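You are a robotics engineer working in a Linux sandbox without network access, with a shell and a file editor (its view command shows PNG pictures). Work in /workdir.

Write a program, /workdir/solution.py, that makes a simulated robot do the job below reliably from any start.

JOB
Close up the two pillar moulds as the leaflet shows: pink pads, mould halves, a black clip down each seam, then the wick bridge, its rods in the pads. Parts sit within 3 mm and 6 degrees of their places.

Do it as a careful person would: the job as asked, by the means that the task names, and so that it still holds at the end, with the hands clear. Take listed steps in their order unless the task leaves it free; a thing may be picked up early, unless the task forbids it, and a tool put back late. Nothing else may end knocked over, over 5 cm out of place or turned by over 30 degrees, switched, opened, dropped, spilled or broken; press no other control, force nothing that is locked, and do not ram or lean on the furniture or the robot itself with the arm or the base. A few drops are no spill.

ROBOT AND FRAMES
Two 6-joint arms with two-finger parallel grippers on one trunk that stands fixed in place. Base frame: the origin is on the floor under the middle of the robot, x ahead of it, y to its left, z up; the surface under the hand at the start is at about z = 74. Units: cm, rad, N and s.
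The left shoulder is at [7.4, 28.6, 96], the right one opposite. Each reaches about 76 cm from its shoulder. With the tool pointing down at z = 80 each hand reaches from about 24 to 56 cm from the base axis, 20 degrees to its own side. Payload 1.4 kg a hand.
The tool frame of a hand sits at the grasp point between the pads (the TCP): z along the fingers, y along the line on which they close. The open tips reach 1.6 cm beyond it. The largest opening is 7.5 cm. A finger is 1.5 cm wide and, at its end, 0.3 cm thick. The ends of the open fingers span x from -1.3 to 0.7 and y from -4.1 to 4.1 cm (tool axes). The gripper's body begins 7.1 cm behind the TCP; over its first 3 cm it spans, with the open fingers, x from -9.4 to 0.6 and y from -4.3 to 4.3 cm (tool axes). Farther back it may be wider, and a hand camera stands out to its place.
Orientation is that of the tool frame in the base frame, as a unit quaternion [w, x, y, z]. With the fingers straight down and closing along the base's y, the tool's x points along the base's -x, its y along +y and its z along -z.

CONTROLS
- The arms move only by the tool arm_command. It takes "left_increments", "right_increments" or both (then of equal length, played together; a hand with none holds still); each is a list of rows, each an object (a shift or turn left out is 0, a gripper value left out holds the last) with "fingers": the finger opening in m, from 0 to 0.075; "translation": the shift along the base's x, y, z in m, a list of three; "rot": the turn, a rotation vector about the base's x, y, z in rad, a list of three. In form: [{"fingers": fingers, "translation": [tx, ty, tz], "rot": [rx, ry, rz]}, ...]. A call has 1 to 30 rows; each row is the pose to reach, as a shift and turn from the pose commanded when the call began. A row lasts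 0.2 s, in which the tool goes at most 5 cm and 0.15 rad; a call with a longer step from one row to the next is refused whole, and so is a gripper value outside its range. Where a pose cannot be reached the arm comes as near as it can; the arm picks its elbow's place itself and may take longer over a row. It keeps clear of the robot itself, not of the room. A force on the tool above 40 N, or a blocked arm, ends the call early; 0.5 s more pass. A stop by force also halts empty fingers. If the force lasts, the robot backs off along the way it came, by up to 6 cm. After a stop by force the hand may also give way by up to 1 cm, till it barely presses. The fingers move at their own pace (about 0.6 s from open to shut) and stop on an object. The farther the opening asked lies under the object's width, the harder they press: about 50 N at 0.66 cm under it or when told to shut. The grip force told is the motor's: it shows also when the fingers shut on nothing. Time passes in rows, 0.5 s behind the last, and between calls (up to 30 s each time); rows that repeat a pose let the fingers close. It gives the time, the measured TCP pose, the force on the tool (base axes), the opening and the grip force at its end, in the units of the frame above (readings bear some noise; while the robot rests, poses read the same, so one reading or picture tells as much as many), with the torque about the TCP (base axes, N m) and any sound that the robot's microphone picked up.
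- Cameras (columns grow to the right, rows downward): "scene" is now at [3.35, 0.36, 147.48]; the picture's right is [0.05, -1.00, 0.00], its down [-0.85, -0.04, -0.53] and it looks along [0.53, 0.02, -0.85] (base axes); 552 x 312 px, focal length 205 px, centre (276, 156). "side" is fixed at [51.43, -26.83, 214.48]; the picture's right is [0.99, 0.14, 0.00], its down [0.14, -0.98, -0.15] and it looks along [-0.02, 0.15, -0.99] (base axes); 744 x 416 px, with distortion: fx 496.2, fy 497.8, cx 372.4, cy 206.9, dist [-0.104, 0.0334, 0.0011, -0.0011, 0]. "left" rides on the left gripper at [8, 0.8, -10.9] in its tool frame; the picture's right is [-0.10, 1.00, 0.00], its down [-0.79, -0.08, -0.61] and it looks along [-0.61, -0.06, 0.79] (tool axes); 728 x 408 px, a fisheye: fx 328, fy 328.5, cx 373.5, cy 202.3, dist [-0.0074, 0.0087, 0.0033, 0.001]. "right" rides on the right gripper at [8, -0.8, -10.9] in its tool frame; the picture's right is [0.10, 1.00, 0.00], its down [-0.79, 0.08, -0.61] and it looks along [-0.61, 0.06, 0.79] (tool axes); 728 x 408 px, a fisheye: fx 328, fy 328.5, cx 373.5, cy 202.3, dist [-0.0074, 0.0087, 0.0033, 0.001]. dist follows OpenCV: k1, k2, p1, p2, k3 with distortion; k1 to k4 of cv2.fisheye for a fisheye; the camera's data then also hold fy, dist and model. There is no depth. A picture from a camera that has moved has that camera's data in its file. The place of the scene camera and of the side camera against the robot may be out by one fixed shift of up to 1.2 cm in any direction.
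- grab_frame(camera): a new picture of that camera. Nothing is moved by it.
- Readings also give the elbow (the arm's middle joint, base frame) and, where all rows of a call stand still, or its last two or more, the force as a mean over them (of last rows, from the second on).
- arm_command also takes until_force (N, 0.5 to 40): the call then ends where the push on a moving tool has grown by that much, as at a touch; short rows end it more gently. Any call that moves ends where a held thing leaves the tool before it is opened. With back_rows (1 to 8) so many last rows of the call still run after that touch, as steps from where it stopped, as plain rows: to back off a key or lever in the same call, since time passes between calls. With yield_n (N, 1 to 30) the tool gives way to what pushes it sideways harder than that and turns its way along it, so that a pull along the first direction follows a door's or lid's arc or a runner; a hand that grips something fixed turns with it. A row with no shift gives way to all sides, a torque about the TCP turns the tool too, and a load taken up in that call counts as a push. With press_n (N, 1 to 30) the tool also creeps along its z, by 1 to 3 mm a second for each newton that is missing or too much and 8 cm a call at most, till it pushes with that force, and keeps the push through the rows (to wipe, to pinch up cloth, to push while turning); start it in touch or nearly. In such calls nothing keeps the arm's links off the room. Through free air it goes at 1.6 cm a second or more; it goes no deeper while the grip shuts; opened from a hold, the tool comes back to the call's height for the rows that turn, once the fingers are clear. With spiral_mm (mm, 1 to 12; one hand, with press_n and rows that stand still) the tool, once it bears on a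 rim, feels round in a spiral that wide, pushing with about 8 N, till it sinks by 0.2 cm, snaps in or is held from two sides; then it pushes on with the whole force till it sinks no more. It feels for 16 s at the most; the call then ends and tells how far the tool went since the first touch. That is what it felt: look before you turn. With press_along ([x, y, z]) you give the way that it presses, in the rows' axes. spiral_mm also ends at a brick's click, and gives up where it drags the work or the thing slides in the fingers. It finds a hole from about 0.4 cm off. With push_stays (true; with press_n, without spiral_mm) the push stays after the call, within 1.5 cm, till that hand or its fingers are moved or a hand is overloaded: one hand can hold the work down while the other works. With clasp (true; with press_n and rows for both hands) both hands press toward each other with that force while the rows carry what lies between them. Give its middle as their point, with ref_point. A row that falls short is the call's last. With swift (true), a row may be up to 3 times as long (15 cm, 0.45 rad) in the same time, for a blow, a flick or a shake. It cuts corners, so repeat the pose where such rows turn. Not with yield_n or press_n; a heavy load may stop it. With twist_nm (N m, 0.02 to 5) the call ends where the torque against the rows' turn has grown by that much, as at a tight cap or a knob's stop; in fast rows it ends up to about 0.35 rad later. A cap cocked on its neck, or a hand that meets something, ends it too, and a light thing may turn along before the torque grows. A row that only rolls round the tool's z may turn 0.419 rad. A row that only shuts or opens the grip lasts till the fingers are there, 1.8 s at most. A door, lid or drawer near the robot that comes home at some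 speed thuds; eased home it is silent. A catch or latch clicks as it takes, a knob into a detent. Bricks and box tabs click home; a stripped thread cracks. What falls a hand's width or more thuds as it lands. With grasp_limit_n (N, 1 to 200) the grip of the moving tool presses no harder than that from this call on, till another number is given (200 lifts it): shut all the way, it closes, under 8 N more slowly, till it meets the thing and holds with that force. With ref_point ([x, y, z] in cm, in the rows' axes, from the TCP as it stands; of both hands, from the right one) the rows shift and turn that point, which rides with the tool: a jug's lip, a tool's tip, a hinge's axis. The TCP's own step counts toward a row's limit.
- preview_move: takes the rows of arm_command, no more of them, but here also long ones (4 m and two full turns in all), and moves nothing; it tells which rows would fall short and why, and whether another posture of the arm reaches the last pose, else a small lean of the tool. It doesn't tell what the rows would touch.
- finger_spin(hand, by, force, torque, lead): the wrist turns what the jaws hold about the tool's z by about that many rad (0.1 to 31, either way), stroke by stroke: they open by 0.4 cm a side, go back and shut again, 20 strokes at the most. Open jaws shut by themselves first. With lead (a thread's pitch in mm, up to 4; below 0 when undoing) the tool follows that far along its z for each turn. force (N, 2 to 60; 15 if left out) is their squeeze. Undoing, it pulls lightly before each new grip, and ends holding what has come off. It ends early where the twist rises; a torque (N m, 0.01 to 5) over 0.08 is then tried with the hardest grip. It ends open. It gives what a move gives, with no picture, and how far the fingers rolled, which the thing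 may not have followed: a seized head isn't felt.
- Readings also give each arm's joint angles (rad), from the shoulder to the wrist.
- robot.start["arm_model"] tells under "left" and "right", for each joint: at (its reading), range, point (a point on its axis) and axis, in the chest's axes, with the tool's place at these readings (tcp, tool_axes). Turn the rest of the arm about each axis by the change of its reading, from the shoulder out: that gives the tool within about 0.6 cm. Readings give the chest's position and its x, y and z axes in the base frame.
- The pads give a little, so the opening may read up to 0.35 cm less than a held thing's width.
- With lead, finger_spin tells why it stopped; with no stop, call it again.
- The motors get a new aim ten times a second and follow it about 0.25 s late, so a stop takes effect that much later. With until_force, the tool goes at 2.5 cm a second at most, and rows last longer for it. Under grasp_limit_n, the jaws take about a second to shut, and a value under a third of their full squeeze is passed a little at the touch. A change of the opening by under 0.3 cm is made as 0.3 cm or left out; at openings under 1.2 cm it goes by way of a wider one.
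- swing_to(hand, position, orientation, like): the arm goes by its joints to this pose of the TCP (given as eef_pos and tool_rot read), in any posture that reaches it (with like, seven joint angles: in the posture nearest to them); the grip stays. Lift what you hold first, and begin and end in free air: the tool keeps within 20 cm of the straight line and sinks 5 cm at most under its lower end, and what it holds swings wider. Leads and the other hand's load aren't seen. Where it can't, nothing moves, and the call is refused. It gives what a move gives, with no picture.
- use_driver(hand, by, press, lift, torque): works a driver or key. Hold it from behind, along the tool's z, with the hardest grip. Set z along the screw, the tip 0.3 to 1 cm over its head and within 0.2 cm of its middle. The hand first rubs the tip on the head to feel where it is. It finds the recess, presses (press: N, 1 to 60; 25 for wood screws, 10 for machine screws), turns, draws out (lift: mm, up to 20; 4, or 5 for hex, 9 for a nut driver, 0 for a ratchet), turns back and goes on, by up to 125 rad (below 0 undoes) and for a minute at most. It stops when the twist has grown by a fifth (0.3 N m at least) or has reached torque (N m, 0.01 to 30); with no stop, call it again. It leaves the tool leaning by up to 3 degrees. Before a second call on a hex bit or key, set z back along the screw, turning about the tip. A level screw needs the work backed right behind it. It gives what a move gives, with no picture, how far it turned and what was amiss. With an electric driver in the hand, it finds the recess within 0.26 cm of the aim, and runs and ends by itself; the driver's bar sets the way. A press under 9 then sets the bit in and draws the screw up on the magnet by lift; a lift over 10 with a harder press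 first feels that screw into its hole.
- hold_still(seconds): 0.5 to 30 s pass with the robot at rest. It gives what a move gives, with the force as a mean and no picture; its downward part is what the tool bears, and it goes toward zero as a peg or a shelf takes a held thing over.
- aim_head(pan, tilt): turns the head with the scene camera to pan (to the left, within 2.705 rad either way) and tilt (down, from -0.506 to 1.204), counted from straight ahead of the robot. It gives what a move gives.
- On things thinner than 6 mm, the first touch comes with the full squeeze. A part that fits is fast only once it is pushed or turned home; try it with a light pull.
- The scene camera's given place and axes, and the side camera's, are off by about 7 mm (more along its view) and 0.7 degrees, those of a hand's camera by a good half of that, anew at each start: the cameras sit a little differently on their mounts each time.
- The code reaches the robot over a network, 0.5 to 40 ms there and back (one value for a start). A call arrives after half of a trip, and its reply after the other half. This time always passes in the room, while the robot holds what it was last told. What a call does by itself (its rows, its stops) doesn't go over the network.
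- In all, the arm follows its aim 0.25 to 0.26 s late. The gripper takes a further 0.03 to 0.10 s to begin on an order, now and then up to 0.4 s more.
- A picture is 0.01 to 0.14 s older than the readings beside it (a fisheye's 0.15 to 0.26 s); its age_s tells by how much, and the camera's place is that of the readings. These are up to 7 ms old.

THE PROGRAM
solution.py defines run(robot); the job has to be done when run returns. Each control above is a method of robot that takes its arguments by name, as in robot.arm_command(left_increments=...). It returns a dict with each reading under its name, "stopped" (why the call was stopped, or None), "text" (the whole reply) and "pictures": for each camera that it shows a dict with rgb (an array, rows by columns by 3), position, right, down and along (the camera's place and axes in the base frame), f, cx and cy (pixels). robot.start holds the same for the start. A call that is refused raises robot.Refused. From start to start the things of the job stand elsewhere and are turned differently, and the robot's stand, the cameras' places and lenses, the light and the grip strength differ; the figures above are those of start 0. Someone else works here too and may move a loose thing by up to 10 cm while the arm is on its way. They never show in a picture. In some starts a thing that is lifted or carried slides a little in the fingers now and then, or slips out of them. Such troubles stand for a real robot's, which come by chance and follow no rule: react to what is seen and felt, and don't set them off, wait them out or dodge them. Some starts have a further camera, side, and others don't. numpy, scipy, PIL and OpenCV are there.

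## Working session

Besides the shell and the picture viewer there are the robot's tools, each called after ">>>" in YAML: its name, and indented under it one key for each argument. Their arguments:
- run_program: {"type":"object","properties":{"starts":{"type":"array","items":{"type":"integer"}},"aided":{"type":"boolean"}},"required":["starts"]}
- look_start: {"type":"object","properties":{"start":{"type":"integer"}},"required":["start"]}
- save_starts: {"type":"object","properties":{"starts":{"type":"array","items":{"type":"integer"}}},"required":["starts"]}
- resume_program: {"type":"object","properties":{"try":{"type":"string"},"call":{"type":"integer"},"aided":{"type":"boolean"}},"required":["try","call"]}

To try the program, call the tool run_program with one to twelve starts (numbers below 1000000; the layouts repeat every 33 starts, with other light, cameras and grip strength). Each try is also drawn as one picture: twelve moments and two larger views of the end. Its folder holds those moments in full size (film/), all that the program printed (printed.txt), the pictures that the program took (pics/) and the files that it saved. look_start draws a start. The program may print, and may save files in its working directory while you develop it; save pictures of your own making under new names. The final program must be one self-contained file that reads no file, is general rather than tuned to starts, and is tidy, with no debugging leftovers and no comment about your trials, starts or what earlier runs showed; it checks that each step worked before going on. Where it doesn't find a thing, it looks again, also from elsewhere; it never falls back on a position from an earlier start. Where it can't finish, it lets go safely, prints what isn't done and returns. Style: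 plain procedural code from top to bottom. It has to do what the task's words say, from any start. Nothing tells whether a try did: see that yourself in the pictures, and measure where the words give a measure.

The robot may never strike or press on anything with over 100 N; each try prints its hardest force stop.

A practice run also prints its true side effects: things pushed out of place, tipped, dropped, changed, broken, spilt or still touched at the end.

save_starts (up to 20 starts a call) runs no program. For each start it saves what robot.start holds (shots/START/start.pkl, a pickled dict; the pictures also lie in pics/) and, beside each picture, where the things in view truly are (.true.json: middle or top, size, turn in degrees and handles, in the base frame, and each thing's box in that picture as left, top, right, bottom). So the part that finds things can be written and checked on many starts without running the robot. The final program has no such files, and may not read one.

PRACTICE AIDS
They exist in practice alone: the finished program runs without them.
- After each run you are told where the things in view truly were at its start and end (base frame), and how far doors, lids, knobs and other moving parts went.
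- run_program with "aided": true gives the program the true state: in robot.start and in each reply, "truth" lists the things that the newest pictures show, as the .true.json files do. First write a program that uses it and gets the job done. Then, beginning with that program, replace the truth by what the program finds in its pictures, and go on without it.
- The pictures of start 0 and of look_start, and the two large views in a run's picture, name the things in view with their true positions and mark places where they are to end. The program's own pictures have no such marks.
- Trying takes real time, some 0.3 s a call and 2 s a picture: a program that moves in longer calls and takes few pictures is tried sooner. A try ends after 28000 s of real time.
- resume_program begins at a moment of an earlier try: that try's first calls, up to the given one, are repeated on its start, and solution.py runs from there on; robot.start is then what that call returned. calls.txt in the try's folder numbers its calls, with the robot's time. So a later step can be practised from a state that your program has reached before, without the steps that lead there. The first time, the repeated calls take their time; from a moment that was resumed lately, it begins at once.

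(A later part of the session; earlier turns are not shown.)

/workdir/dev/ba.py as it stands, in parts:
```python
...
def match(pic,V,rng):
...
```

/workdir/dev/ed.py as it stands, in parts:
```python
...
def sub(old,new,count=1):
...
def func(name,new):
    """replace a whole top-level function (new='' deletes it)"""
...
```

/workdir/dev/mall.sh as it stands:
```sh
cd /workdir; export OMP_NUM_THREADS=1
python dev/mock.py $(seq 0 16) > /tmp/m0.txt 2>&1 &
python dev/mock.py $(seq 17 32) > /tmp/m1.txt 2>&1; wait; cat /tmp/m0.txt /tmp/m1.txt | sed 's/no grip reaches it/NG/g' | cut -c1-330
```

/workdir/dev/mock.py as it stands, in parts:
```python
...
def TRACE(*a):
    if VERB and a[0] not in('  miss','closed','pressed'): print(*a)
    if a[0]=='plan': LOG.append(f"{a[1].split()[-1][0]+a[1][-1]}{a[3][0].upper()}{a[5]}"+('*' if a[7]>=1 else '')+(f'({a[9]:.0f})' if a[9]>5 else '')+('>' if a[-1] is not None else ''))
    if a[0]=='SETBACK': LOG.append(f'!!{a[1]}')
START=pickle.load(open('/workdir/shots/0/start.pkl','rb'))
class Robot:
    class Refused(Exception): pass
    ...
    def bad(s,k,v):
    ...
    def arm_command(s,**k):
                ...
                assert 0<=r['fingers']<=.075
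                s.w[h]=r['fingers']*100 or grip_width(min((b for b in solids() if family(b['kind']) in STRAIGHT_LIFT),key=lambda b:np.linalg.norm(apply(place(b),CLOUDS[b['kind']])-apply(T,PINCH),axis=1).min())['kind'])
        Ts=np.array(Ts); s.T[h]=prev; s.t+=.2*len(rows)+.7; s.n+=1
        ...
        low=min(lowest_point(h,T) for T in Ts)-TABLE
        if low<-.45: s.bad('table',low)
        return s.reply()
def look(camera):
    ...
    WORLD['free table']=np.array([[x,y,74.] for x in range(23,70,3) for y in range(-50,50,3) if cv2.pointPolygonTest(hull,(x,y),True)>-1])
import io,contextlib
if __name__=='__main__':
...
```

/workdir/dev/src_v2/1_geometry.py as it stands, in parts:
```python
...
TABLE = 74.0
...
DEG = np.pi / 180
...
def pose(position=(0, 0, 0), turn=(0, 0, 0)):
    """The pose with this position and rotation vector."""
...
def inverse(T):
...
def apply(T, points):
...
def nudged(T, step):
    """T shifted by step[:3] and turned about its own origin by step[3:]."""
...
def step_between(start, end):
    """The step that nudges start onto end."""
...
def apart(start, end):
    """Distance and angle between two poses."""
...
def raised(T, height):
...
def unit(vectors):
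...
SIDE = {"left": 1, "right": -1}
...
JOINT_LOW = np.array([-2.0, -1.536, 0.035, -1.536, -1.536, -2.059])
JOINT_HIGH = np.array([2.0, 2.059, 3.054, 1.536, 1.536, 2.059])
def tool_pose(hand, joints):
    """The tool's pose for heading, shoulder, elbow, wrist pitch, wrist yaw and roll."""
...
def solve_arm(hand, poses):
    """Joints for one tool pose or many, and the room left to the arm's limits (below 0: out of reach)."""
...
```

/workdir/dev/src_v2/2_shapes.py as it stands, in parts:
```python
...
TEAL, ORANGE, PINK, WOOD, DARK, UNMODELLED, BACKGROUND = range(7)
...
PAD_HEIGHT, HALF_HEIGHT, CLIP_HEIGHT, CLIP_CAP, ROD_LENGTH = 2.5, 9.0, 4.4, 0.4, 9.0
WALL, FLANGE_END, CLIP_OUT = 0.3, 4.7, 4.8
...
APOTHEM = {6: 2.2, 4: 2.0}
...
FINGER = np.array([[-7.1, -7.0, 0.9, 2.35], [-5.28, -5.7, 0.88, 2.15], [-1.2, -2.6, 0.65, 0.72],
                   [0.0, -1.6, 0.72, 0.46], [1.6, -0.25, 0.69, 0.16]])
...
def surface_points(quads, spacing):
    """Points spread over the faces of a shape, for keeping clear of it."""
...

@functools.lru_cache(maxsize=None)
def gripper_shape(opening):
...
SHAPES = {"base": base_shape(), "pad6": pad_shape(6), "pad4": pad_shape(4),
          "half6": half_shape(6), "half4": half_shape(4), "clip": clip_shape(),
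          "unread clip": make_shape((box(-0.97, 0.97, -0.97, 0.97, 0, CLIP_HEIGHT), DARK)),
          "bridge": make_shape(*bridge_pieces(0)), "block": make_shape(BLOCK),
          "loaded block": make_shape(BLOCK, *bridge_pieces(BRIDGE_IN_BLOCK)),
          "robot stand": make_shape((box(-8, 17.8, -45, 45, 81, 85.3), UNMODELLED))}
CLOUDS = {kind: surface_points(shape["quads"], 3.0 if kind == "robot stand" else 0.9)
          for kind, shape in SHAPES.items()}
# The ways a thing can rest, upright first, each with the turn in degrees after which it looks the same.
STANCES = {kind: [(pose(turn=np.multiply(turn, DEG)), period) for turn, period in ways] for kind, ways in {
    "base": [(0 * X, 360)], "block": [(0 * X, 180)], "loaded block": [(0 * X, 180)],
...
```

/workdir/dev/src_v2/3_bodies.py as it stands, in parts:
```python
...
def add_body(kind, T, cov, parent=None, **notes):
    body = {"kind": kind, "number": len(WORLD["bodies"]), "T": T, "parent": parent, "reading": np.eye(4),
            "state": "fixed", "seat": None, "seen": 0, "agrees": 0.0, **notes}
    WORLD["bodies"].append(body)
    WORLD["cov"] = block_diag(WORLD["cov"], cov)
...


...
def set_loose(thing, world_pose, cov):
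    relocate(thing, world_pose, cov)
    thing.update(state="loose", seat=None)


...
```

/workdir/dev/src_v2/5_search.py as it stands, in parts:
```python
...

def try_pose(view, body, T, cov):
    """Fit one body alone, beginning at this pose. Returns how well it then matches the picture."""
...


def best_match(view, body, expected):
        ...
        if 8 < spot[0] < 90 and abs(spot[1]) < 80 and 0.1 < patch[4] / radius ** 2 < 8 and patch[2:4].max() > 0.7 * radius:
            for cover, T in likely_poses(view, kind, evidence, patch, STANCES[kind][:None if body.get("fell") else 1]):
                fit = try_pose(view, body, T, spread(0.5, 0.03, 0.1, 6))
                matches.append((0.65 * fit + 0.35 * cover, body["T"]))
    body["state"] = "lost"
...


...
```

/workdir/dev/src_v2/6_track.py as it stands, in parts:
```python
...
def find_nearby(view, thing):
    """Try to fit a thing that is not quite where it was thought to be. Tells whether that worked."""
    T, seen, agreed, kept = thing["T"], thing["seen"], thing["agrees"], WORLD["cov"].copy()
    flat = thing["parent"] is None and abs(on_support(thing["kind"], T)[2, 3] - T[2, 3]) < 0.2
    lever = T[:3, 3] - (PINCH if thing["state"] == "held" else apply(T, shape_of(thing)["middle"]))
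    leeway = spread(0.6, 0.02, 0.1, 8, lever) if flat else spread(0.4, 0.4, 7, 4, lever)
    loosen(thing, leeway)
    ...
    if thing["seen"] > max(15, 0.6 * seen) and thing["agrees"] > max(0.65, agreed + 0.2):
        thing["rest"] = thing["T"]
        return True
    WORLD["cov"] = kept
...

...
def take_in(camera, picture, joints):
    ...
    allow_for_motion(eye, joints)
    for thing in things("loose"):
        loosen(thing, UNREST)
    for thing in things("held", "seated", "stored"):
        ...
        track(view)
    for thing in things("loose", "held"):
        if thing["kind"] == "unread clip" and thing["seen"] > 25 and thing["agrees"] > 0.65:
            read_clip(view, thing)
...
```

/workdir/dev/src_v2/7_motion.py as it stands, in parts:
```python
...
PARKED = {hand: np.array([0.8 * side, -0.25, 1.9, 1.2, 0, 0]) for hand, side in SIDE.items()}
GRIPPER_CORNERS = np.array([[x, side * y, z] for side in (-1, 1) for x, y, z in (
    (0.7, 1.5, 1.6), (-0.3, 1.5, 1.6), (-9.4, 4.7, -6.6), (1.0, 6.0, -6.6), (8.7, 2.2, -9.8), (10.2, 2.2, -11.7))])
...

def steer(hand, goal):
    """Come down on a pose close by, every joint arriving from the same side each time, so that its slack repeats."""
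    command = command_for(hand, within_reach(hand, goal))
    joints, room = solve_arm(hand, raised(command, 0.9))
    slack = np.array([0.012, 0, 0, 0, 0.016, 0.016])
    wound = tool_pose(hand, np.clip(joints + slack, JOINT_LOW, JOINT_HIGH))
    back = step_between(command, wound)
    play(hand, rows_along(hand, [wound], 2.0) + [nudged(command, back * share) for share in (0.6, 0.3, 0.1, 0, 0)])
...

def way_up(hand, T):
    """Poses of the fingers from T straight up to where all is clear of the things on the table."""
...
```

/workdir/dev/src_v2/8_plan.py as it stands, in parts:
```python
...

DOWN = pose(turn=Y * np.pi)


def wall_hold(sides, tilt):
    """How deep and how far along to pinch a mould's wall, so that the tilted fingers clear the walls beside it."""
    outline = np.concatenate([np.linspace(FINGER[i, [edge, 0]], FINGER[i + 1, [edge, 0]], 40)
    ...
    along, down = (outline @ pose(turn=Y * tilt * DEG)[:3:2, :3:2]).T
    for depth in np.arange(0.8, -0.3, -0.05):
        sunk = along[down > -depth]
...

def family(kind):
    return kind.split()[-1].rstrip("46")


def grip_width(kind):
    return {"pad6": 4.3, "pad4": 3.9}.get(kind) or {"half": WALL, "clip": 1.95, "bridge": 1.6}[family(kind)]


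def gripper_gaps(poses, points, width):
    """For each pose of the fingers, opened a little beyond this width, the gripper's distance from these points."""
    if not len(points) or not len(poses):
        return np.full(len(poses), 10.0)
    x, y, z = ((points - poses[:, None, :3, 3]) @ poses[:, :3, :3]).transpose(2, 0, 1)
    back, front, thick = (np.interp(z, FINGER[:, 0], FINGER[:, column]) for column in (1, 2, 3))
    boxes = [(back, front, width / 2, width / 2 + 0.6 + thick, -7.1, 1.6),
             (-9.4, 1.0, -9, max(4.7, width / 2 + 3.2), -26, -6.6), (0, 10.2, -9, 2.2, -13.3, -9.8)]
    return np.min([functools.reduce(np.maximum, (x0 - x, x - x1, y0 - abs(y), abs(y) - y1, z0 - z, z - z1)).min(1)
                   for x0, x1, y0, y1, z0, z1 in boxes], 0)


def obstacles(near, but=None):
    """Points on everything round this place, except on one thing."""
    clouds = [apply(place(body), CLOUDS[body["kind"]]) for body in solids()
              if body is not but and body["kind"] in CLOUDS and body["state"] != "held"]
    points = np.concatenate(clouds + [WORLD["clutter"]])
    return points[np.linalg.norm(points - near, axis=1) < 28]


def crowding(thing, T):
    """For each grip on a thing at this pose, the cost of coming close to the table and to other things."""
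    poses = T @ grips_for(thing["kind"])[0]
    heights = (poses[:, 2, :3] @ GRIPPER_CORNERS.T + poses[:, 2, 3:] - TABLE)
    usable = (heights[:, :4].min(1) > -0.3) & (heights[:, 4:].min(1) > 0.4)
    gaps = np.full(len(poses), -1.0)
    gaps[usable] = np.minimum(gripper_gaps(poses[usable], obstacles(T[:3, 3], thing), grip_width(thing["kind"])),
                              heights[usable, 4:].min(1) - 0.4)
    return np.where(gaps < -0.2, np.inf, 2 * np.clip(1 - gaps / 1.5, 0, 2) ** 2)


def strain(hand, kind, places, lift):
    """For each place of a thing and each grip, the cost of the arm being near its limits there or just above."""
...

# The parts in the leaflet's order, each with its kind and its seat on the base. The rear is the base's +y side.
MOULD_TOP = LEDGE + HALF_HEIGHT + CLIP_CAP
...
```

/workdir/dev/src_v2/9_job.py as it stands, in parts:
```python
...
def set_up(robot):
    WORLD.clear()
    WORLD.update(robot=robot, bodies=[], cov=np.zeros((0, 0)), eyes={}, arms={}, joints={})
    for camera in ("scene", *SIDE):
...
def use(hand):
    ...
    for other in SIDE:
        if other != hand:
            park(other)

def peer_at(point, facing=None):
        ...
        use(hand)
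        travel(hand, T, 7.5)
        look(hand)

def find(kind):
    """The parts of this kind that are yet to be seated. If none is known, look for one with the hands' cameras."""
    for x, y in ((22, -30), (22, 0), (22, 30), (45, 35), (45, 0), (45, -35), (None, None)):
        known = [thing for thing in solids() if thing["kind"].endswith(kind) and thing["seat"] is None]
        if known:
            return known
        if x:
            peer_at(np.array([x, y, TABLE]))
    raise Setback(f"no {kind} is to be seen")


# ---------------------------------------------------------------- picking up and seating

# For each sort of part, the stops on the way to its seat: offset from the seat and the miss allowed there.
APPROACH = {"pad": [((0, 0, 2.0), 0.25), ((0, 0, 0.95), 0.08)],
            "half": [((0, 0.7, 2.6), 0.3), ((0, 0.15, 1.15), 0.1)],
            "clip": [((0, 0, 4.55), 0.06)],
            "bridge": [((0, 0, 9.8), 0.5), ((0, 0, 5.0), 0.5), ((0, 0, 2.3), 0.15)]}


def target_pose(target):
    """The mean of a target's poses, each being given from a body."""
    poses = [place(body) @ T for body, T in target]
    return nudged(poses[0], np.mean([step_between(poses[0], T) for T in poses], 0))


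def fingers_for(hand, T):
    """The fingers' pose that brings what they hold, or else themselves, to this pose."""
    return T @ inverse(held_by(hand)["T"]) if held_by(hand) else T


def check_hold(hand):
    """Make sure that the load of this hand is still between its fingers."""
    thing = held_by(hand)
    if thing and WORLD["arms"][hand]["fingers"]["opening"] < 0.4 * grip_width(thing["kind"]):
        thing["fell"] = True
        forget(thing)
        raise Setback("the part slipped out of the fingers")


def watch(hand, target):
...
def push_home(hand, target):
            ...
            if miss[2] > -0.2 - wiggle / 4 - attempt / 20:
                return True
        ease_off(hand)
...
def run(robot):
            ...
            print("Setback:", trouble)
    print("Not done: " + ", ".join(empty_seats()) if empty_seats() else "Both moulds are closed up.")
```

View /workdir/v/a.png

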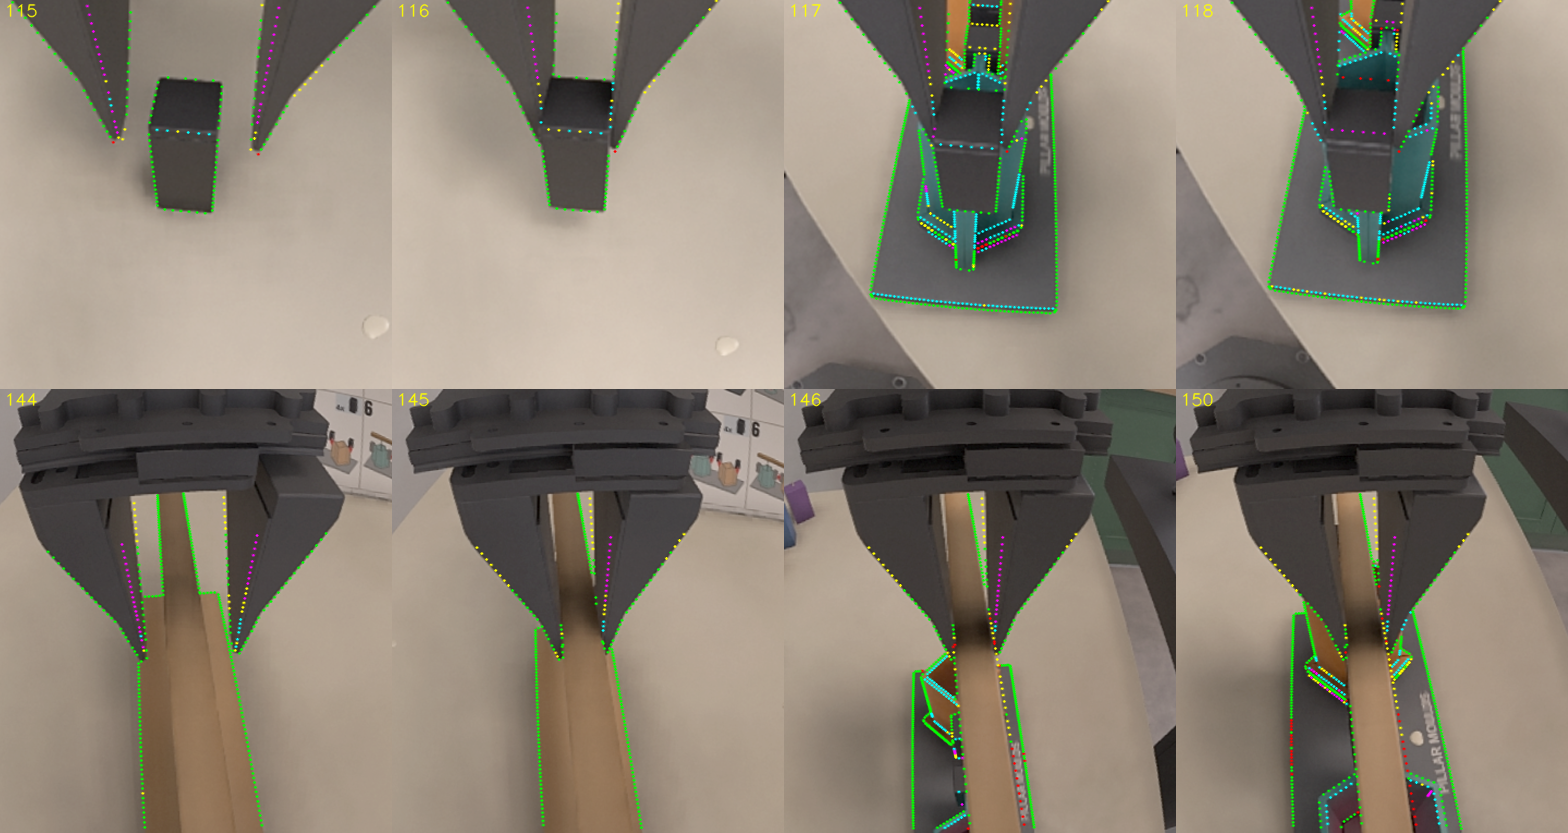

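```bash
cd /workdir && export OMP_NUM_THREADS=1
python - <<'EOF'
import sys; sys.path.insert(0,'dev')
from ed import *
s=open('dev/src/8_plan.py').read()
tail=s[s.index('# The parts in the leaflet'):]
head=s[:s.index('@functools.lru_cache')]
mid='''def family(kind):
    return kind.split()[-1].rstrip("46")


def grip_width(kind, grip):
    shape = SHAPES[kind]
    return WALL if family(kind) == "half" else np.ptp(shape["quads"][shape["colours"] != UNMODELLED] @ grip[:3, 1])


def grips_at(kind, tilt):
    """The fingers' poses in a part's frame at this tilt, each with a cost for holding less surely."""
    sides, usual = 6 if kind.endswith("6") else 4, tilt in USUAL_TILTS
    corners = np.arange(sides) * 360 / sides
    faces = corners + 180 / sides
    if family(kind) == "pad":
        point, along = Z * (2.05 if usual else 1.25), usual * max(0, tilt - 30) / 35
        return ([(grip_pose(point, face, tilt, along), 0) for face in faces]
                + [(grip_pose(point - Z * 0.3, corner, tilt), ODD) for corner in corners])
    if family(kind) == "clip":
        return [(grip_pose(Z * 3.3, face, tilt), ODD * (face % 90 > 0)) for face in range(0, 360, 45)]
    if family(kind) == "half" and abs(tilt) < 80:
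        depth, along = wall_hold(sides, tilt)
        point = [APOTHEM[sides] + WALL / 2, 0, HALF_HEIGHT - depth]
        return [(pose(turn=Z * face * DEG) @ grip_pose(point, flip, tilt, along), 3 * max(0, 0.8 - depth) ** 2)
                for face in faces[:sides // 2] for flip in (0, 180)]
    if kind == "bridge" and usual:
        return [(grip_pose(Z * (ROD_LENGTH + 0.62), face, tilt, along, skew), abs(along) / 20 + cost)
                for along in (-6, -3, 0, 3, 6, 8.5) for face in (90, 270)
                for skew, cost in ((0, 0), (-39, ODD), (39, ODD), (-90, ODD), (90, ODD))]
    return []


@functools.lru_cache(maxsize=None)
def grip_table(kind, odd_ones):
    """The usual grips on a part; the odd ones are for parts that stand far off or have fallen over."""
    rows = [(grip, tilt, cost, grip_width(kind, grip))
            for tilt in [*USUAL_TILTS, *range(88, 181, 12), *range(-40, -180, -12)] for grip, cost in grips_at(kind, tilt)
            if odd_ones or (tilt in USUAL_TILTS and cost < ODD)]
    return dict(zip(("pose", "tilt", "cost", "width"), map(np.array, zip(*rows))))


def gripper_gaps(poses, points, widths):
    """For each pose of the fingers, opened a little beyond a width, the gripper's distance from these points."""
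    if not len(points) or not len(poses):
        return np.full(len(poses), 10.0)
    x, y, z = ((points - poses[:, None, :3, 3]) @ poses[:, :3, :3]).transpose(2, 0, 1)
    y, half = abs(y), np.reshape(widths, (-1, 1)) / 2
    back, front, thick = (np.interp(z, FINGER[:, 0], FINGER[:, column]) for column in (1, 2, 3))
    fingers = (back - x, x - front, half - y, y - half - 0.6 - thick, -7.1 - z, z - 1.6)
    body = (-9.4 - x, x - 1.0, y - np.maximum(4.7, half + 3.2), -26 - z, z + 6.6)
    camera = (-x, x - 10.2, y - 2.2, -13.3 - z, z + 9.8, 0.785 * x + 0.62 * z - 0.75)
    return np.min([functools.reduce(np.maximum, sides).min(1) for sides in (fingers, body, camera)], 0)


def obstacles(near, but=None):
    """Points on everything round this place, except on one thing."""
    clouds = [apply(place(body), CLOUDS[body["kind"]]) for body in solids()
              if body is not but and body["kind"] in CLOUDS and body["state"] != "held"]
    points = np.concatenate(clouds + [WORLD["clutter"]])
    return points[np.linalg.norm(points - near, axis=1) < 28]


def crowding(thing, T, grips, wanted):
    """For each wanted grip on a thing at this pose, the cost of coming close to the table and to other things."""
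    poses = T @ grips["pose"]
    heights = poses[:, 2, :3] @ GRIPPER_CORNERS.T + poses[:, 2, 3:] - TABLE
    usable = wanted & (heights[:, :4].min(1) > -0.3) & (heights[:, 4:].min(1) > 0.4)
    gaps = np.full(len(poses), -1.0)
    gaps[usable] = np.minimum(gripper_gaps(poses[usable], obstacles(T[:3, 3], thing), grips["width"][usable]),
                              heights[usable, 4:].min(1) - 0.4)
    return np.where(gaps < -0.2, np.inf, 2 * np.clip(1 - gaps / 1.5, 0, 2) ** 2)


def strain(places, grips, lift):
    """For each place of a thing, each hand and each grip, the cost of the arm being near its limits there or above."""
    poses = np.asarray(places)[:, None] @ grips["pose"]
    room = np.stack([np.minimum(*(solve_arm(hand, as_read(hand, raised(poses, height)))[1] for height in (0, lift)))
                     for hand in SIDE], 1)
    return np.where(room < 0.0, np.inf, 2.5 * np.clip(1 - room / 0.12, 0, 1) ** 2)


def effort(thing, T, grips, lift):
    """For each hand and grip, the cost of holding a thing at this pose."""
    costs = strain([T], grips, lift)[0]
    return costs + crowding(thing, T, grips, np.isfinite(costs).any(0))


def sharing(places, grips):
    """Costs that keep each hand to its own end of the bridge, so that both can hold it at these places."""
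    along = grips["pose"][:, 0, :3] @ GRIPPER_CORNERS.T + grips["pose"][:, 0, 3:]
    end = (along.min(1) > 1.5).astype(float) - (along.max(1) < -1.5)
    leftward = np.asarray(places)[:, 1, 0, None, None] * np.array(list(SIDE.values()))[:, None] * end
    return np.where(leftward > 0.7, 0, np.inf)


def spare_places(thing, stances):
    """Poses on free parts of the table, each with a cost for how close other things are."""
    spots, shape = WORLD["free table"], shape_of(thing)
    points = np.concatenate([apply(place(body), CLOUDS[body["kind"]][::3]) for body in WORLD["bodies"]
                             if body is not thing and body["kind"] in CLOUDS])
    gaps = np.linalg.norm(spots[:, None, :2] - points[:, :2], axis=2).min(1) - min(shape["half size"][0], 9)
    free = np.flatnonzero(gaps > 2)
    turns = [on_support(thing["kind"], pose(turn=Z * yaw * DEG) @ stance @ pose(-shape["middle"]), 0)
             for stance, _ in stances for yaw in range(0, 360, 20)]
    pairs = np.random.default_rng(0).permutation(len(free) * len(turns))[:2500]
    spot, turn = free[pairs // len(turns)], pairs % len(turns)
    places = np.array(turns)[turn]
    places[:, :3, 3] += spots[spot]
    return places, np.clip(1 - gaps[spot] / 7, 0, 1)


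def taking_costs(thing, odd_ones):
    """The grips to choose from, and the cost for each hand of taking the thing so. A present hold is the first grip."""
    grips = grip_table(thing["kind"], odd_ones)
    if thing["state"] != "held":
        return grips, grips["cost"] + effort(thing, place(thing), grips, 3.6 if thing["state"] == "stored" else 1.0)
    hold = {"pose": inverse(thing["rest"]), "tilt": 0, "cost": 0, "width": thing["width"]}
    grips = {name: np.r_[[hold[name]], column] for name, column in grips.items()}
    costs = np.full((2, len(grips["cost"])), np.inf)
    if thing["offered"]:
        costs = grips["cost"] + effort(thing, place(thing), grips, 1.0) + sharing([place(thing)], grips)[0]
    holder = [held_by(hand) is thing for hand in SIDE]
    costs[holder] = np.where(np.arange(costs.shape[1]) == 0, 0, np.inf)
    return grips, costs


def seating_costs(thing, seats, grips):
    """The cost for each seat, hand and grip. A clip may be let go a little short of home."""
    lift = STRAIGHT_LIFT[family(thing["kind"])]
    costs = np.array([effort(thing, T, grips, lift) for T in seats])
    if family(thing["kind"]) == "clip":
        costs = np.minimum(costs, [ODD + effort(thing, raised(T, 1.8), grips, lift - 1.8) for T in seats])
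    return costs + grips["cost"] + ((grips["tilt"] - 5) / 25) ** 2


def spare_place_plans(thing, seats, grips, taking, seating):
    """Plans that first take the thing to a spare place. The bridge can't stand there: the other hand takes it over."""
    hand_over = thing["kind"] == "bridge"
    stances = STANCES[thing["kind"]][:None if thing["fell"] and not hand_over else 1]
    places, tight = spare_places(thing, stances)
    taking = taking + np.minimum(grips["tilt"] ** 2, 60 ** 2) / 50 ** 2
    if len(stances) > 1:
        seating = np.minimum(seating, np.where(abs(grips["tilt"] - 14) < 43, 3 * ODD + grips["cost"], np.inf))
    detour = 1.2 + tight + sum(np.linalg.norm(places[:, :3, 3] - T[:3, 3], axis=1) for T in (place(thing), seats[0])) / 100
    useful = np.flatnonzero(np.isfinite(taking).any(0) | np.isfinite(seating).any(0))
    grips, taking, seating = pick_rows(grips, useful), taking[:, useful], seating[:, useful]
    there = strain(places, grips, 4.0) + (sharing(places, grips) if hand_over else 0)
    plans = []
    for index in np.argsort(detour + (there + taking).min((1, 2)) + (there + seating).min((1, 2)))[:45:3]:
        here = there[index] + crowding(thing, places[index], grips, np.isfinite(there[index]).any(0))
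        onward = (here + seating).min(1)
        total = detour[index] + here + taking + (onward[::-1, None] if hand_over else onward.min())
        side, grip = np.unravel_index(total.argmin(), total.shape)
        plans.append((total.min(), side, useful[grip], None, places[index]))
    return plans


def plan_move(thing, seats):
    """Choose a hand, a grip, and the number of a seat, or else a spare place from which a seat can be reached."""
    for odd_ones in (False, True):
        grips, taking = taking_costs(thing, odd_ones)
        seating = seating_costs(thing, seats, grips)
        direct = taking + seating + (1000 if thing["kind"] == "unread clip" or thing["grip anew"] else 0)
        number, side, grip = np.unravel_index(direct.argmin(), direct.shape)
        plans = [(direct.min(), side, grip, number, None)]
        if direct.min() > taking.min() + seating.min() + 1.5:
            plans += spare_place_plans(thing, seats, grips, taking, seating.min(0))
        cost, side, grip, number, spare = min(plans, key=lambda plan: plan[0])
        if cost < 2 * ODD:
            break
    TRACE("plan", thing["kind"], thing["state"], list(SIDE)[side], "tilt", grips["tilt"][grip], "extra", round(grips["cost"][grip], 1), "cost", round(cost, 2), "direct", round(direct.min(), 2), "pick", round(taking.min(), 2), "seat", round(seating.min(), 2), None if spare is None else spare[:2, 3].round())
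    if cost >= 1000:
        raise Setback("no grip reaches it")
    return list(SIDE)[side], grips["pose"][grip], number, spare


'''
head=head.replace('''DOWN = pose(turn=Y * np.pi)
''','''DOWN = pose(turn=Y * np.pi)
USUAL_TILTS = range(-28, 77, 4)
ODD = 4.0     # the cost of a way of doing things that is only a last resort
STRAIGHT_LIFT = {"pad": 2.0, "half": 3.0, "clip": 5.5, "bridge": 2.5}
''').replace("np.arange(0.8, -0.3, -0.05)","np.arange(1.3, -0.3, -0.05)")
open('dev/src/8_plan.py','w').write(head+mid+tail)

s=open('dev/src/2_shapes.py').read()
s=s[:s.index('STANCES =')]+'''STANCES = {kind: [(pose(turn=X * roll * DEG) @ pose(turn=Z * spin * DEG), period) for roll, spin, period in ways]
           for kinds, ways in {
               ("base",): [(0, 0, 360)],
               ("block", "loaded block"): [(0, 0, 180)],
               ("pad6",): [(0, 0, 60), (180, 0, 60), (90, 0, 360)],
               ("pad4",): [(0, 0, 90), (180, 0, 90), (90, 45, 360)],
               ("half6",): [(0, 0, 360), (90, 0, 180), (-90, 0, 180)],
               ("half4",): [(0, 0, 360), (90, 0, 180), (-90, 30.3, 360)],
               ("clip", "unread clip"): [(0, 0, 90), (90, 0, 180)],
               ("bridge",): [(0, 0, 180), (86, 0, 360)]}.items() for kind in kinds}
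'''
open('dev/src/2_shapes.py','w').write(s)
sub('''"state": "fixed", "seat": None, "seen": 0, "agrees": 0.0, **notes}''','''"state": "fixed", "seat": None, "seen": 0, "agrees": 0.0,
            "begun": False, "fell": False, "offered": False, "grip anew": False, **notes}''')
sub('body.get("fell")','body["fell"]')

# ---- tracking
func('try_pose','''
def match_of(body):
    return body["agrees"] * body["seen"] / (body["seen"] + 3) + 0.15 * body["creases"]


def try_pose(view, body, T, cov):
    """Fit one body alone, beginning at this pose. Returns how well it then matches the picture, and its pose."""
    body["T"] = T
    for reaches in ((8, 5, 3), (3, 2)):
        marks = visible_marks(view, [rider for rider in WORLD["bodies"] if rides_on(rider, body)])
        fine_fit(view, marks, [body], [T], cov, reaches)
    grade(view, marks, [body])
    return match_of(body), body["T"]
''')
sub('''                fit = try_pose(view, body, T, spread(0.5, 0.03, 0.1, 6))
                matches.append((0.65 * fit + 0.35 * cover, body["T"]))''','''                fit, T = try_pose(view, body, T, spread(0.5, 0.03, 0.1, 6))
                matches.append((0.65 * fit + 0.35 * cover, T))''')
sub('''    flat = thing["parent"] is None and abs(on_support(thing["kind"], T)[2, 3] - T[2, 3]) < 0.2
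    lever = T[:3, 3] - (PINCH if thing["state"] == "held" else apply(T, shape_of(thing)["middle"]))
''','''    flat = abs(on_support(thing["kind"], T)[2, 3] - T[2, 3]) < 0.2
    lever = T[:3, 3] - middle_of(thing)
''')
sub('''        thing["rest"] = thing["T"]
        return True''','''        return True''')
sub('Try to fit a thing that is not quite','Try to fit a loose thing that is not quite')
func('track','''
def follow_slide(view, thing, slides):
    """See whether a held or just seated thing matches the picture clearly better when slid down this far."""
    T, grades = thing["T"], {name: thing[name] for name in ("seen", "agrees", "creases")}
    matches = [(match_of(thing) + 0.1, T, grades)]
    for slide in slides if grades["agrees"] < 0.92 else ():
        score, slid = try_pose(view, thing, pose(-slide * frame_of(thing)[2, :3]) @ thing["rest"], 6 * thing["play"])
        if thing["seen"] >= max(15, 0.7 * grades["seen"]):
            matches.append((score, slid, {name: thing[name] for name in grades}))
    score, slid, grades = max(matches, key=lambda match: match[0])
    thing.update(T=slid, **grades)
    if slid is not T:
        TRACE("slid", thing["kind"], round(matches[0][0] - 0.1, 2), round(score, 2), thing["seen"], (step_between(thing["rest"], slid) * np.repeat([10, 1 / DEG], 3)).round(1))
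        thing["rest"] = slid


def track(view):
    """Bring all poses in line with a picture, and forget loose things that are plainly not where they were."""
    eye, expected = view["eye"], [body["T"] for body in WORLD["bodies"]]
    in_hand = [body for body in solids() if rides_on(body, eye)][-1:]
    shown = [body for body in solids() if body["kind"] != "fingers" and body["state"] != "held"] + in_hand
    shown += [thing for thing in things("held") if thing["offered"] and not rides_on(thing, eye)]
    marks = visible_marks(view, shown)
    for body in [eye] + in_hand:
        rough_fit(view, marks, body)
    cov = fit_all(view, shown, expected)
    misfits = [body for body in shown if doubtful(body) and body["state"] != "fixed"]
    if misfits:
        sound = [body for body in shown if not any(body is misfit for misfit in misfits)]
        fit_all(view, sound, expected)
        for thing in (thing for thing in misfits if thing["state"] == "loose"):
            if find_nearby(view, thing):
                sound.append(thing)
            elif thing["agrees"] < 0.35 and in_plain_view(view, thing):
                TRACE("forget", thing["kind"], thing["number"])
                forget(thing)
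            expected[thing["number"]] = thing["T"]
        cov = fit_all(view, sound, expected)
    WORLD["cov"] = cov
    for thing in things("held"):
        if rides_on(thing, eye):
            follow_slide(view, thing, (0, 0.3, 0.6, 0.9))
''')
sub('''    for thing in things("loose", "held"):
        if thing["kind"] == "unread clip"''','''    for thing in things("loose"):
        if thing["kind"] == "unread clip"''')

# ---- motion
func('steer','''
def steer(hand, goal):
    """Come down on a pose close by, every joint arriving from the same side each time, so that its slack repeats."""
    joints = solve_arm(hand, command_for(hand, within_reach(hand, goal)))[0]
    way = [tool_pose(hand, np.clip(joints + share * WIND_UP, JOINT_LOW, JOINT_HIGH)) for share in (1, 0.6, 0.3, 0.1, 0, 0)]
    play(hand, rows_along(hand, way[:1], 2.0) + way)
''')
sub('''GRIPPER_CORNERS =''','''WIND_UP = np.array([0.012, -0.018, -0.016, 0.032, 0.028, 0.018])
GRIPPER_CORNERS =''')
sub('''def way_up(hand, T):''','''def way_out(T):
    """The direction in which open fingers at this pose leave a part: upward, but within their own plane."""
    return unit(Z - T[2, 1] * T[:3, 1] - abs(T[2, 1]) * 3 * T[:3, 2])


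def way_up(hand, T):''')

# ---- job
s=open('dev/src/9_job.py').read()
s=s[:s.index('def find(kind):')]+'''def find(kind):
    """The parts of this kind that are yet to be seated. If none is known, look for one with the hands' cameras."""
    spots = [(22, -30), (22, 0), (22, 30), (45, 35), (45, 0), (45, -35)]
    while True:
        known = [thing for thing in solids() if thing["kind"].endswith(kind) and thing["seat"] is None]
        if known:
            return known
        if not spots:
            WORLD["missing"] = -1
            raise Setback(f"no {family(kind)} is to be seen")
        peer_at(np.r_[spots.pop(), TABLE])


def choose_part(name):
    """The part for this seat: one that has been begun with, else the nearest."""
    kind, seat = SEATS[name]
    seat = place(WORLD["base"]) @ seat
    thing = min(find(kind), key=lambda part: (not part["begun"], apart(place(part), seat)[0]))
    thing["begun"] = True
    if thing["kind"] == "unread clip":
        peer_at(middle_of(thing), -(place(thing) @ pose(turn=Z * thing["slot"].argmax() * np.pi / 2))[:3, 0])
    if thing["state"] == "lost":
        raise Setback("something has been moved")
    return thing


# ---------------------------------------------------------------- picking up and putting down
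# A target is a pose that counts from a body, or the mean of several such poses.

def target_pose(target):
    poses = [place(body) @ T for body, T in target]
    return nudged(poses[0], np.mean([step_between(poses[0], T) for T in poses], 0))


def fingers_for(hand, T):
    """The fingers' pose that brings what they hold, or else themselves, to this pose."""
    return T @ inverse(held_by(hand)["T"]) if held_by(hand) else T


def check_hold(hand):
    """Make sure that the load of this hand is still between its fingers."""
    thing = held_by(hand)
    if thing and WORLD["arms"][hand]["fingers"]["opening"] < 0.4 * thing["width"]:
        thing["fell"] = True
        forget(thing)
        raise Setback("the part slipped out of the fingers")


def watch(hand, target):
    """Look with a hand, and make sure that its load is still in it and its target still there."""
    before = target_pose(target)
    check_hold(hand)
    look(hand)
    distance, angle = apart(before, target_pose(target))
    if distance > 2 or angle > 10 * DEG or any(rides_on(body, lost) for body, _ in target for lost in things("lost")):
        raise Setback("something has been moved")


def home_in(hand, target, offset, allowed):
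    """Steer by the hand's camera till the load, or else the fingers, is at this offset from the target."""
    for attempt in range(6):
        steer(hand, fingers_for(hand, pose(offset) @ target_pose(target)))
        watch(hand, target)
        goal = within_reach(hand, fingers_for(hand, pose(offset) @ target_pose(target)))
        load = inverse(fingers_for(hand, np.eye(4)))
        miss = step_between(finger_pose(hand) @ load, goal @ load)
        TRACE("  miss", np.round(offset, 1), (miss[:3] * 10).round(1), (miss[3:] / DEG).round(1))
        if max(np.hypot(*miss[:2]), abs(miss[2]) / 3, np.linalg.norm(miss[3:]) * 2.5) < allowed * (1 + attempt / 4):
            break
    if np.linalg.norm(miss[:3]) > 1.5:
        raise Setback("the arm doesn't get there")


def withdraw(hand, width, distance=3.5):
    """Open the fingers and draw them off a part."""
    ease_off(hand)
    set_fingers(hand, min(width + 1.1, 7.5))
    T = finger_pose(hand)
    glide(hand, within_reach(hand, pose(way_out(T) * distance) @ T))


def pick_up(hand, thing, grip):
    """Grip a part, which the other hand may be holding out, and lift it a little."""
    fingers, width, target = WORLD["arms"][hand]["fingers"], grip_width(thing["kind"], grip), [(thing, grip)]
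    out, givers = way_out(target_pose(target)), [other for other in SIDE if held_by(other)]
    use(hand)
    travel(hand, pose(out * 5.5) @ target_pose(target), min(width + 2.0, 7.5))
    watch(hand, target)
    home_in(hand, target, out * 2.6, 0.3)
    home_in(hand, target, out * 0, 0.15)
    # The closing fingers square the part up between them; only a miss in their own plane stays.
    miss = step_between(np.eye(4), inverse(target_pose(target)) @ finger_pose(hand))
    in_hand = inverse(grip @ nudged(np.eye(4), miss * [1, 0, 1, 0, 1, 0]))
    set_fingers(hand, 0)
    TRACE("closed", fingers["opening"])
    if not 0.4 * width < fingers["opening"] < width + 0.7:
        withdraw(hand, max(width, fingers["opening"]))
        if thing["state"] == "loose":
            forget(thing)
        raise Setback("the fingers missed the part")
    attach(thing, finger_pose(hand) @ in_hand, spread(0.08, 0.08, 1.3, 1.3, in_hand[:3, 3] - PINCH), fingers, "held")
    thing.update({"width": width, "offered": False, "grip anew": False})
    for giver in givers:
        withdraw(giver, width + 1)
        park(giver)
    glide(hand, within_reach(hand, raised(finger_pose(hand), 4.0)))
    watch(hand, [(WORLD["stand"], np.eye(4))])


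def press(hand, command, wiggle=0.0):
    """Go slowly to a command, then circle this widely round it. The arm gives, so a command beyond a stop is a push."""
    turns = np.arange(1, 19) * np.pi / 3
    circling = [pose(wiggle * np.sin(turn / 6) * np.array([np.cos(turn), np.sin(turn), 0])) @ command for turn in turns]
    play(hand, rows_along(hand, [command], 0.4) + (circling if wiggle else []) + [command])


def ease_off(hand):
    """Stop pushing, and stay put."""
    play(hand, rows_along(hand, [WORLD["arms"][hand]["eye"]["reading"]], 1.0))


def put_down(hand, spare):
    """Stand the held part on a spare place; the bridge is only held out there."""
    thing, target = held_by(hand), [(WORLD["stand"], spare)]
    travel(hand, fingers_for(hand, raised(spare, 3)))
    watch(hand, target)
    home_in(hand, target, Z * 0.7, 0.35)
    if thing["kind"] == "bridge":
        thing.update({"offered": True, "grip anew": False})
        return
    drop = place(thing)[2, 3] - on_support(thing["kind"], place(thing))[2, 3]
    press(hand, raised(WORLD["arms"][hand]["command"], -drop - 0.3))
    set_loose(thing, nudged(spare, step_between(spare, place(thing)) * [1, 1, 0, 0, 0, 1]), spread(0.3, 0.03, 0.1, 3))
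    withdraw(hand, thing["width"] + 0.5)
    look(hand)


# ---------------------------------------------------------------- seating

# For each sort of part, the stops on the way to its seat: offset from the seat and the miss allowed there.
APPROACH = {"pad": [((0, 0, 2.0), 0.25), ((0, 0, 1.0), 0.08)],
            "half": [((0, 0.7, 2.6), 0.3), ((0, 0.15, 1.2), 0.1)],
            "clip": [((0, 0, 5.0), 0.3), ((0, 0, 4.45), 0.05)],
            "bridge": [((0, 0, 9.8), 0.5), ((0, 0, 5.0), 0.5), ((0, 0, 2.3), 0.15)]}
# How far over its seat a part that misses comes to rest, and how far aside it is then tried.
ENTRY = {"pad": (0.6, 0.12), "half": (0.8, 0.12), "clip": (4.0, 0.09), "bridge": (1.5, 0.5)}


def push_down(hand, target, command, wiggle=0.0):
    """Press to this command. Returns how far the held part then is above and beside its target."""
    press(hand, command, wiggle)
    check_hold(hand)
    look(hand)
    miss = step_between(target_pose(target), place(held_by(hand)))
    TRACE("pressed", wiggle, (miss[:3] * 10).round(1), (miss[3:] / DEG).round(1), WORLD["arms"][hand]["force"])
    return miss[2], np.hypot(*miss[:2])


def enter_seat(hand, target):
    """Steer the held part over its seat and ease it in. Only a light push is used: a mould tips over readily."""
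    sort, axes = family(held_by(hand)["kind"]), target_pose(target)[:3, :3]
    stops, (entry, dither) = APPROACH[sort], ENTRY[sort]
    travel(hand, fingers_for(hand, pose(axes @ stops[0][0] * [3, 3, 1] + 2 * Z) @ target_pose(target)))
    watch(hand, target)
    across = unit(finger_pose(hand)[:3, 1] * [1, 1, 0])
    for attempt, (ahead, aside) in enumerate(((0, 0), (1, 0), (-1, 0), (0, 0.7), (0, -0.7), (2, 0), (-2, 0))):
        shift = dither * (ahead * np.cross(across, Z) + aside * across)
        for offset, allowed in stops[-1 if attempt else 0:]:
            home_in(hand, target, axes @ offset + shift, allowed)
        hover = WORLD["arms"][hand]["command"]
        if sort == "half":
            shift = shift - 0.15 * axes[:, 1]
        home = command_for(hand, fingers_for(hand, pose(shift) @ target_pose(target)))
        if sort == "half":
            press(hand, raised(home, 1.15))
        for depth, wiggle in ((0.9, 0), (1.2, 0 if sort == "clip" else 0.4)):
            above, beside = push_down(hand, target, raised(home, entry - depth), wiggle)
            if above < entry - 0.35 and beside < 0.6:
                return True
        press(hand, hover)
    return False


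def push_home(hand, target):
    """Push a part that has entered its seat down as far as the fingers can follow it."""
    thing, short = held_by(hand), 0
    if thing["kind"] == "clip":
        heights = np.arange(0, 2.5, 0.2)
        poses = np.array([fingers_for(hand, raised(target_pose(target), height)) for height in heights])
        short = heights[np.argmax(gripper_gaps(poses, obstacles(poses[0, :3, 3]), thing["width"]) > 0.15)]
    if thing["kind"] == "bridge":
        home_in(hand, target, Z * 0.5, 0.1)
    above = step_between(target_pose(target), place(thing))[2]
    home = command_for(hand, fingers_for(hand, raised(target_pose(target), short)))
    for depth in (0.25, 0.7):
        if above > short + 0.2:
            above, _ = push_down(hand, target, raised(home, -depth))


def check_seat(hand, thing, name, seat):
    """Make sure, from the hand that has just let go of it, that a part sits in its place."""
    top = shape_of(thing)["middle"] * [1, 1, 2]
    attach(thing, place(WORLD["base"]) @ seat, spread(0.15, 0.1, 1.5, 2, -top), WORLD["base"], "seated")
    follow_slide(look(hand), thing, (0, -0.4, -0.8, -1.2, -1.6))
    distance, angle = apart(seat @ pose(top), thing["T"] @ pose(top))
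    TRACE("seated", thing["kind"], (step_between(seat @ pose(top), thing["T"] @ pose(top)) * np.repeat([10, 1 / DEG], 3)).round(1), thing["seen"], round(thing["agrees"], 2))
    if thing["seen"] >= 12 and thing["agrees"] < 0.35:
        thing["fell"] = True
        forget(thing)
        raise Setback(f"the {name} is not in its seat")
    if distance > (0.22 if thing["kind"] == "bridge" else 0.35) or angle > 6 * DEG:
        set_loose(thing, place(thing), spread(0.3, 0.3, 2, 2, -top))
        raise Setback(f"the {name} doesn't sit right")
    attach(thing, place(WORLD["base"]) @ seat, SEAT_PLAY, WORLD["base"], "seated")
    thing["seat"] = name


def seat_part(hand, name, seat):
    thing, target = held_by(hand), [(WORLD["base"], seat)]
    if thing["kind"] == "clip":
        target = [(half, inverse(half["rest"]) @ seat) for half in things("seated")
                  if family(half["kind"]) == "half" and apart(half["rest"], seat)[0] < 7.5]
    if not enter_seat(hand, target):
        thing["grip anew"] = True
        raise Setback(f"the {name} doesn't go in")
    push_home(hand, target)
    set_loose(thing, place(thing), spread(0.3, 0.3, 2, 2))
    withdraw(hand, thing["width"], 7.0 if thing["kind"] == "bridge" else 3.5)
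    check_seat(hand, thing, name, seat)


# ---------------------------------------------------------------- the job

def work_on(name):
    """Take the next step towards filling this seat."""
    for hand in SIDE:
        check_hold(hand)
    if len(things("lost")) > WORLD["missing"]:
        survey()
    WORLD["missing"] = len(things("lost"))
    base, seats = find("base")[0], alike_seats(*SEATS[name])
    thing = things("held")[0] if things("held") else choose_part(name)
    hand, grip, number, spare = plan_move(thing, [place(base) @ seat for seat in seats])
    if held_by(hand) is not thing:
        pick_up(hand, thing, grip)
    elif spare is None:
        seat_part(hand, name, seats[number])
    else:
        put_down(hand, spare)


def is_filled(name):
    return any(thing["seat"] == name for thing in WORLD["bodies"])


def run(robot):
    set_up(robot)
    for name in SEATS:
        for _ in range(16):
            try:
                TRACE("JOB", name)
                work_on(name)
            except (Setback, robot.Refused) as trouble:
                TRACE("SETBACK", trouble)
            if is_filled(name):
                break
        else:
            break
    for hand in SIDE:
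        park(hand)
    TRACE(look("scene") and "")
    undone = [name for name in SEATS if not is_filled(name)]
    print("Not done: " + ", ".join(undone) if undone else "Both moulds are closed up.")
'''
open('dev/src/9_job.py','w').write(s)
sub('eyes={}, arms={}, joints={})','eyes={}, arms={}, joints={}, missing=0)')
sub('''        if other != hand:
            park(other)''','''        if other != hand and not (held_by(other) and held_by(other)["offered"]):
            park(other)''')
sub('''    thing.update(state="loose", seat=None)''','''    thing.update({"state": "loose", "seat": None, "grip anew": False})''')
sub('''        travel(hand, T, 7.5)''','''        travel(hand, T, None if held_by(hand) else 7.5)''')

s=open('dev/mock.py').read()
s=s.replace("""s.w[h]=r['fingers']*100 or grip_width(min((b for b in solids() if family(b['kind']) in STRAIGHT_LIFT),key=lambda b:np.linalg.norm(apply(place(b),CLOUDS[b['kind']])-apply(T,PINCH),axis=1).min())['kind'])""",
"""b=min((b for b in solids() if family(b['kind']) in STRAIGHT_LIFT),key=lambda b:np.linalg.norm(apply(place(b),CLOUDS[b['kind']])-apply(T,PINCH),axis=1).min())
                s.w[h]=r['fingers']*100 or grip_width(b['kind'],inverse(place(b))@T)""")
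s=s.replace("if a[0]=='plan':","if a[0]=='plan' and (a[2]!='held' or a[5]):").replace("import io,","def follow_slide(*a): pass\nimport io,")
s=s.replace("""        if low<-.45""","""        o=[x for x in SIDE if x!=h][0]; g=gripper_gaps(Ts,apply(s.T[o],GC),s.w[h]).min()
        if g<2: s.bad('hands',g)
        if low<-.45""").replace("class Robot:","GC=surface_points(gripper_shape(2)['quads'],2.)\nclass Robot:")
open('dev/mock.py','w').write(s)
EOF
python dev/build.py; bash dev/mall.sh | sed 's/Both mou//'
```

```text
1656 lines
0 p6R16 p4R0 h6L8 h4R8 h6L48> h4R12 cpR0> cpR4 cpR4 cpR12 cpR24> cpR4 beL4   434s cpu11
1 p6R56(10)> p6R24 p4R0 h6R64*(6)> h6R24 h4R4 h6R36 h4R28> h4R12 cpR8> cpR20 cpR12 cpR40 cpR0> cpR4 beL72(8)> beR20  {'hit half6@1': -0.8} 537s cpu12
2 p6L0 p4R16 h6L8 h4R-16 h6L20 h4R12> h4R16 cpR4 cpR12 cpR0> cpR4 cpR32 beL4   439s cpu10
3 p6R16 p4R0 h6L8> h6R8 h4R24> h4R4 h6L8> h6R8 h4R44> h4R12 cpR4 cpR4 cpR4 cpR8 beL20> beR32   533s cpu14
4 p6L0 p4L24 h6L24> h6L8 h4R24> h4L24 h6L16 h4R0> h4L28 cpR44 cpR56(9)> cpL-24 cpR24 cpR52*(13)> cpL48(6) beL28   531s cpu8
5 p6R0 p4L0 h6L8 h4R16 h6L12 h4R12 cpR0> cpR4 cpR0> cpR8 cpR-8> cpR4 cpR28 beL4   478s cpu11
6 p6L0 p4R40 h6L28 h4R12> h4L4 h6L8 h4R0> h4L16 cpL24 cpR0> cpL12 cpR20 cpR0> cpL32 beL12   510s cpu11
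7 p6L52(6) p4R48(8)> h6R44> h4R16 h6R24 h4R8 cpR16 cpR8 cpR0> cpR36 cpR20 beL32   396s cpu8
8 p6L20 p4R0 h6L24 h4R64(5)> h4L4 h6L48> h6L24 h4R12 cpR36 cpR28 cpR0> cpL36 cpR8 beL8   473s cpu7
9 p6L0 p4L0 h6L8 h4L4 h6L8 h4R12 cpR16 cpR0> cpR8 cpR36 cpR-8 beL4   397s cpu7
10 p6L-4 p4L20 h6L8 h4R0> h4L24 h6L8 h4R28 cpL0> cpL16 cpR28> cpL24 cpR0> cpL4 cpR0> cpL40 beL12   551s cpu11
11 p6L4 p4R0 h6L8 h4R4 h6L8 h4R12 cpR0> cpR4 cpR4 cpR-28> cpL8 cpR4 beL4  {'hit robot stand@10': -0.43} 461s cpu12
12 p6L0 p4L0 h6L32 h4L36 h6L28 h4R0> h4L8 cpL28 cpR0> cpL4 cpR4 cpR4> cpL4 beL4   486s cpu13
13 p6L0 p4R12 h6L12 h4R0> h4R16 h6L16 h4R32> h4R16 cpR0> cpR4 cpR8 cpR0> cpR4 cpR0> cpR28 beL-8   541s cpu17
14 p6L0 p4R4 h6L16 h4R8 h6L8 h4R16 cpL16 cpR8 cpR4 cpR28 beL4   414s cpu6
15 p6L0 p4L0 h6L20 h4R4 h6L8 h4R16 cpR4 cpR24 cpR8 cpR4 beL4   377s cpu7
16 p6L0 p4L8 h6L24 h4L4 h6L8 h4R0> h4L12 cpL24> cpL4 cpR8> cpL4 cpR20> cpL4 cpR0> cpL12 beL16   534s cpu10
17 p6L0 p4R36 h6L40> h6L8 h4R0> h4R20 h6L12 h4R20 cpR4 cpR16 cpR4 cpR32 beL12   433s cpu12
18 p6L0 p4L32 h6R40 h4R20 h6L16 h4R20 cpR0> cpL4 cpR0> cpL20 cpR0> cpL4 cpR20 beL0   496s cpu13
19 p6L0 p4R16 h6L20 h4R20 h6L8 h4R20 cpR44 cpR32> cpR40 cpR0> cpL-8 cpR0> cpR20 beL28   480s cpu12
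20 p6R0 p4R12 h6R20 h4R4 h6L12 h4R8 cpR4 cpR4 cpR12 cpR4 beL12   384s cpu7
21 p6L0 p4R0 h6L8 h4R16 h6R52> h4R12 cpR36 cpR-8 cpR8> cpL4 cpR-4 beL8   418s cpu9
22 p6L0 p4L0 h6L20 h4R4 h6L8 h4R12 cpR-4 cpR8 cpR4 cpR28 beL4   399s cpu5
23 p6L0 p4R0 h6L16 h4R4 h6R20> h6R24 h4R12 cpR32 cpL4 cpR0> cpL4 cpR4 beL4   465s cpu8
24 p6L36 p4R16 h6L8 h4R24 h6L32> h6L8 h4R16 cpL32 cpR0> cpL4 cpL32 cpR0> cpL20 beL4   487s cpu12
25 p6L16 p4R40 h6L24 h4L56> h4L28 h6L4 h4R24> h4L24 cpL8(7)> cpL24(6) cpR52(9)> cpL40(7) cpR0(7)> cpL20(6) cpR56(6) beL52(7)  {'hit bridge@16': -0.92} 545s cpu9
26 p6L0 p4R28 h6L8 h4R4 h6L24 h4R12 cpR4> cpR8 cpR4 cpR0> cpL0 cpR4 beL4   475s cpu8
27 p6L20 p4L8 h6L24 h4R12 h6L32 h4R0> h4R12 cpR36 cpR28 cpR0(7)> cpL44 cpR8 beL-12   432s cpu10
28 p6L0 p4R4 h6L8 h4R28 h6L8 h4R12 cpL32 cpR4 cpR32 cpR4 beL12   417s cpu7
29 p6L0 p4R20 h6R8 h4L-8 h6L8 h4R20 cpR8 cpR16 cpR4 cpR32> cpL8 beL4   412s cpu8
30 p6L16 p4L0 h6R20 h4R12 h6L16 h4R12 cpL12 cpR4 cpR-4 cpR0> cpR12 beL8   424s cpu7
31 p6L4 p4R32 h6L8 h4R32> h4L28 h6L24 h4R-20> h4L28 cpR16 cpR0> cpR24 cpR0> cpR4 cpR44 beL16   506s cpu12
32 p6L20 p4L44 h6L28 h4R32> h4L4 h6L40 h4R0> h4L12 cpR0> cpL32 cpR0> cpL-8 cpR-24 cpR0> cpL4 beL16   551s cpu11
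```

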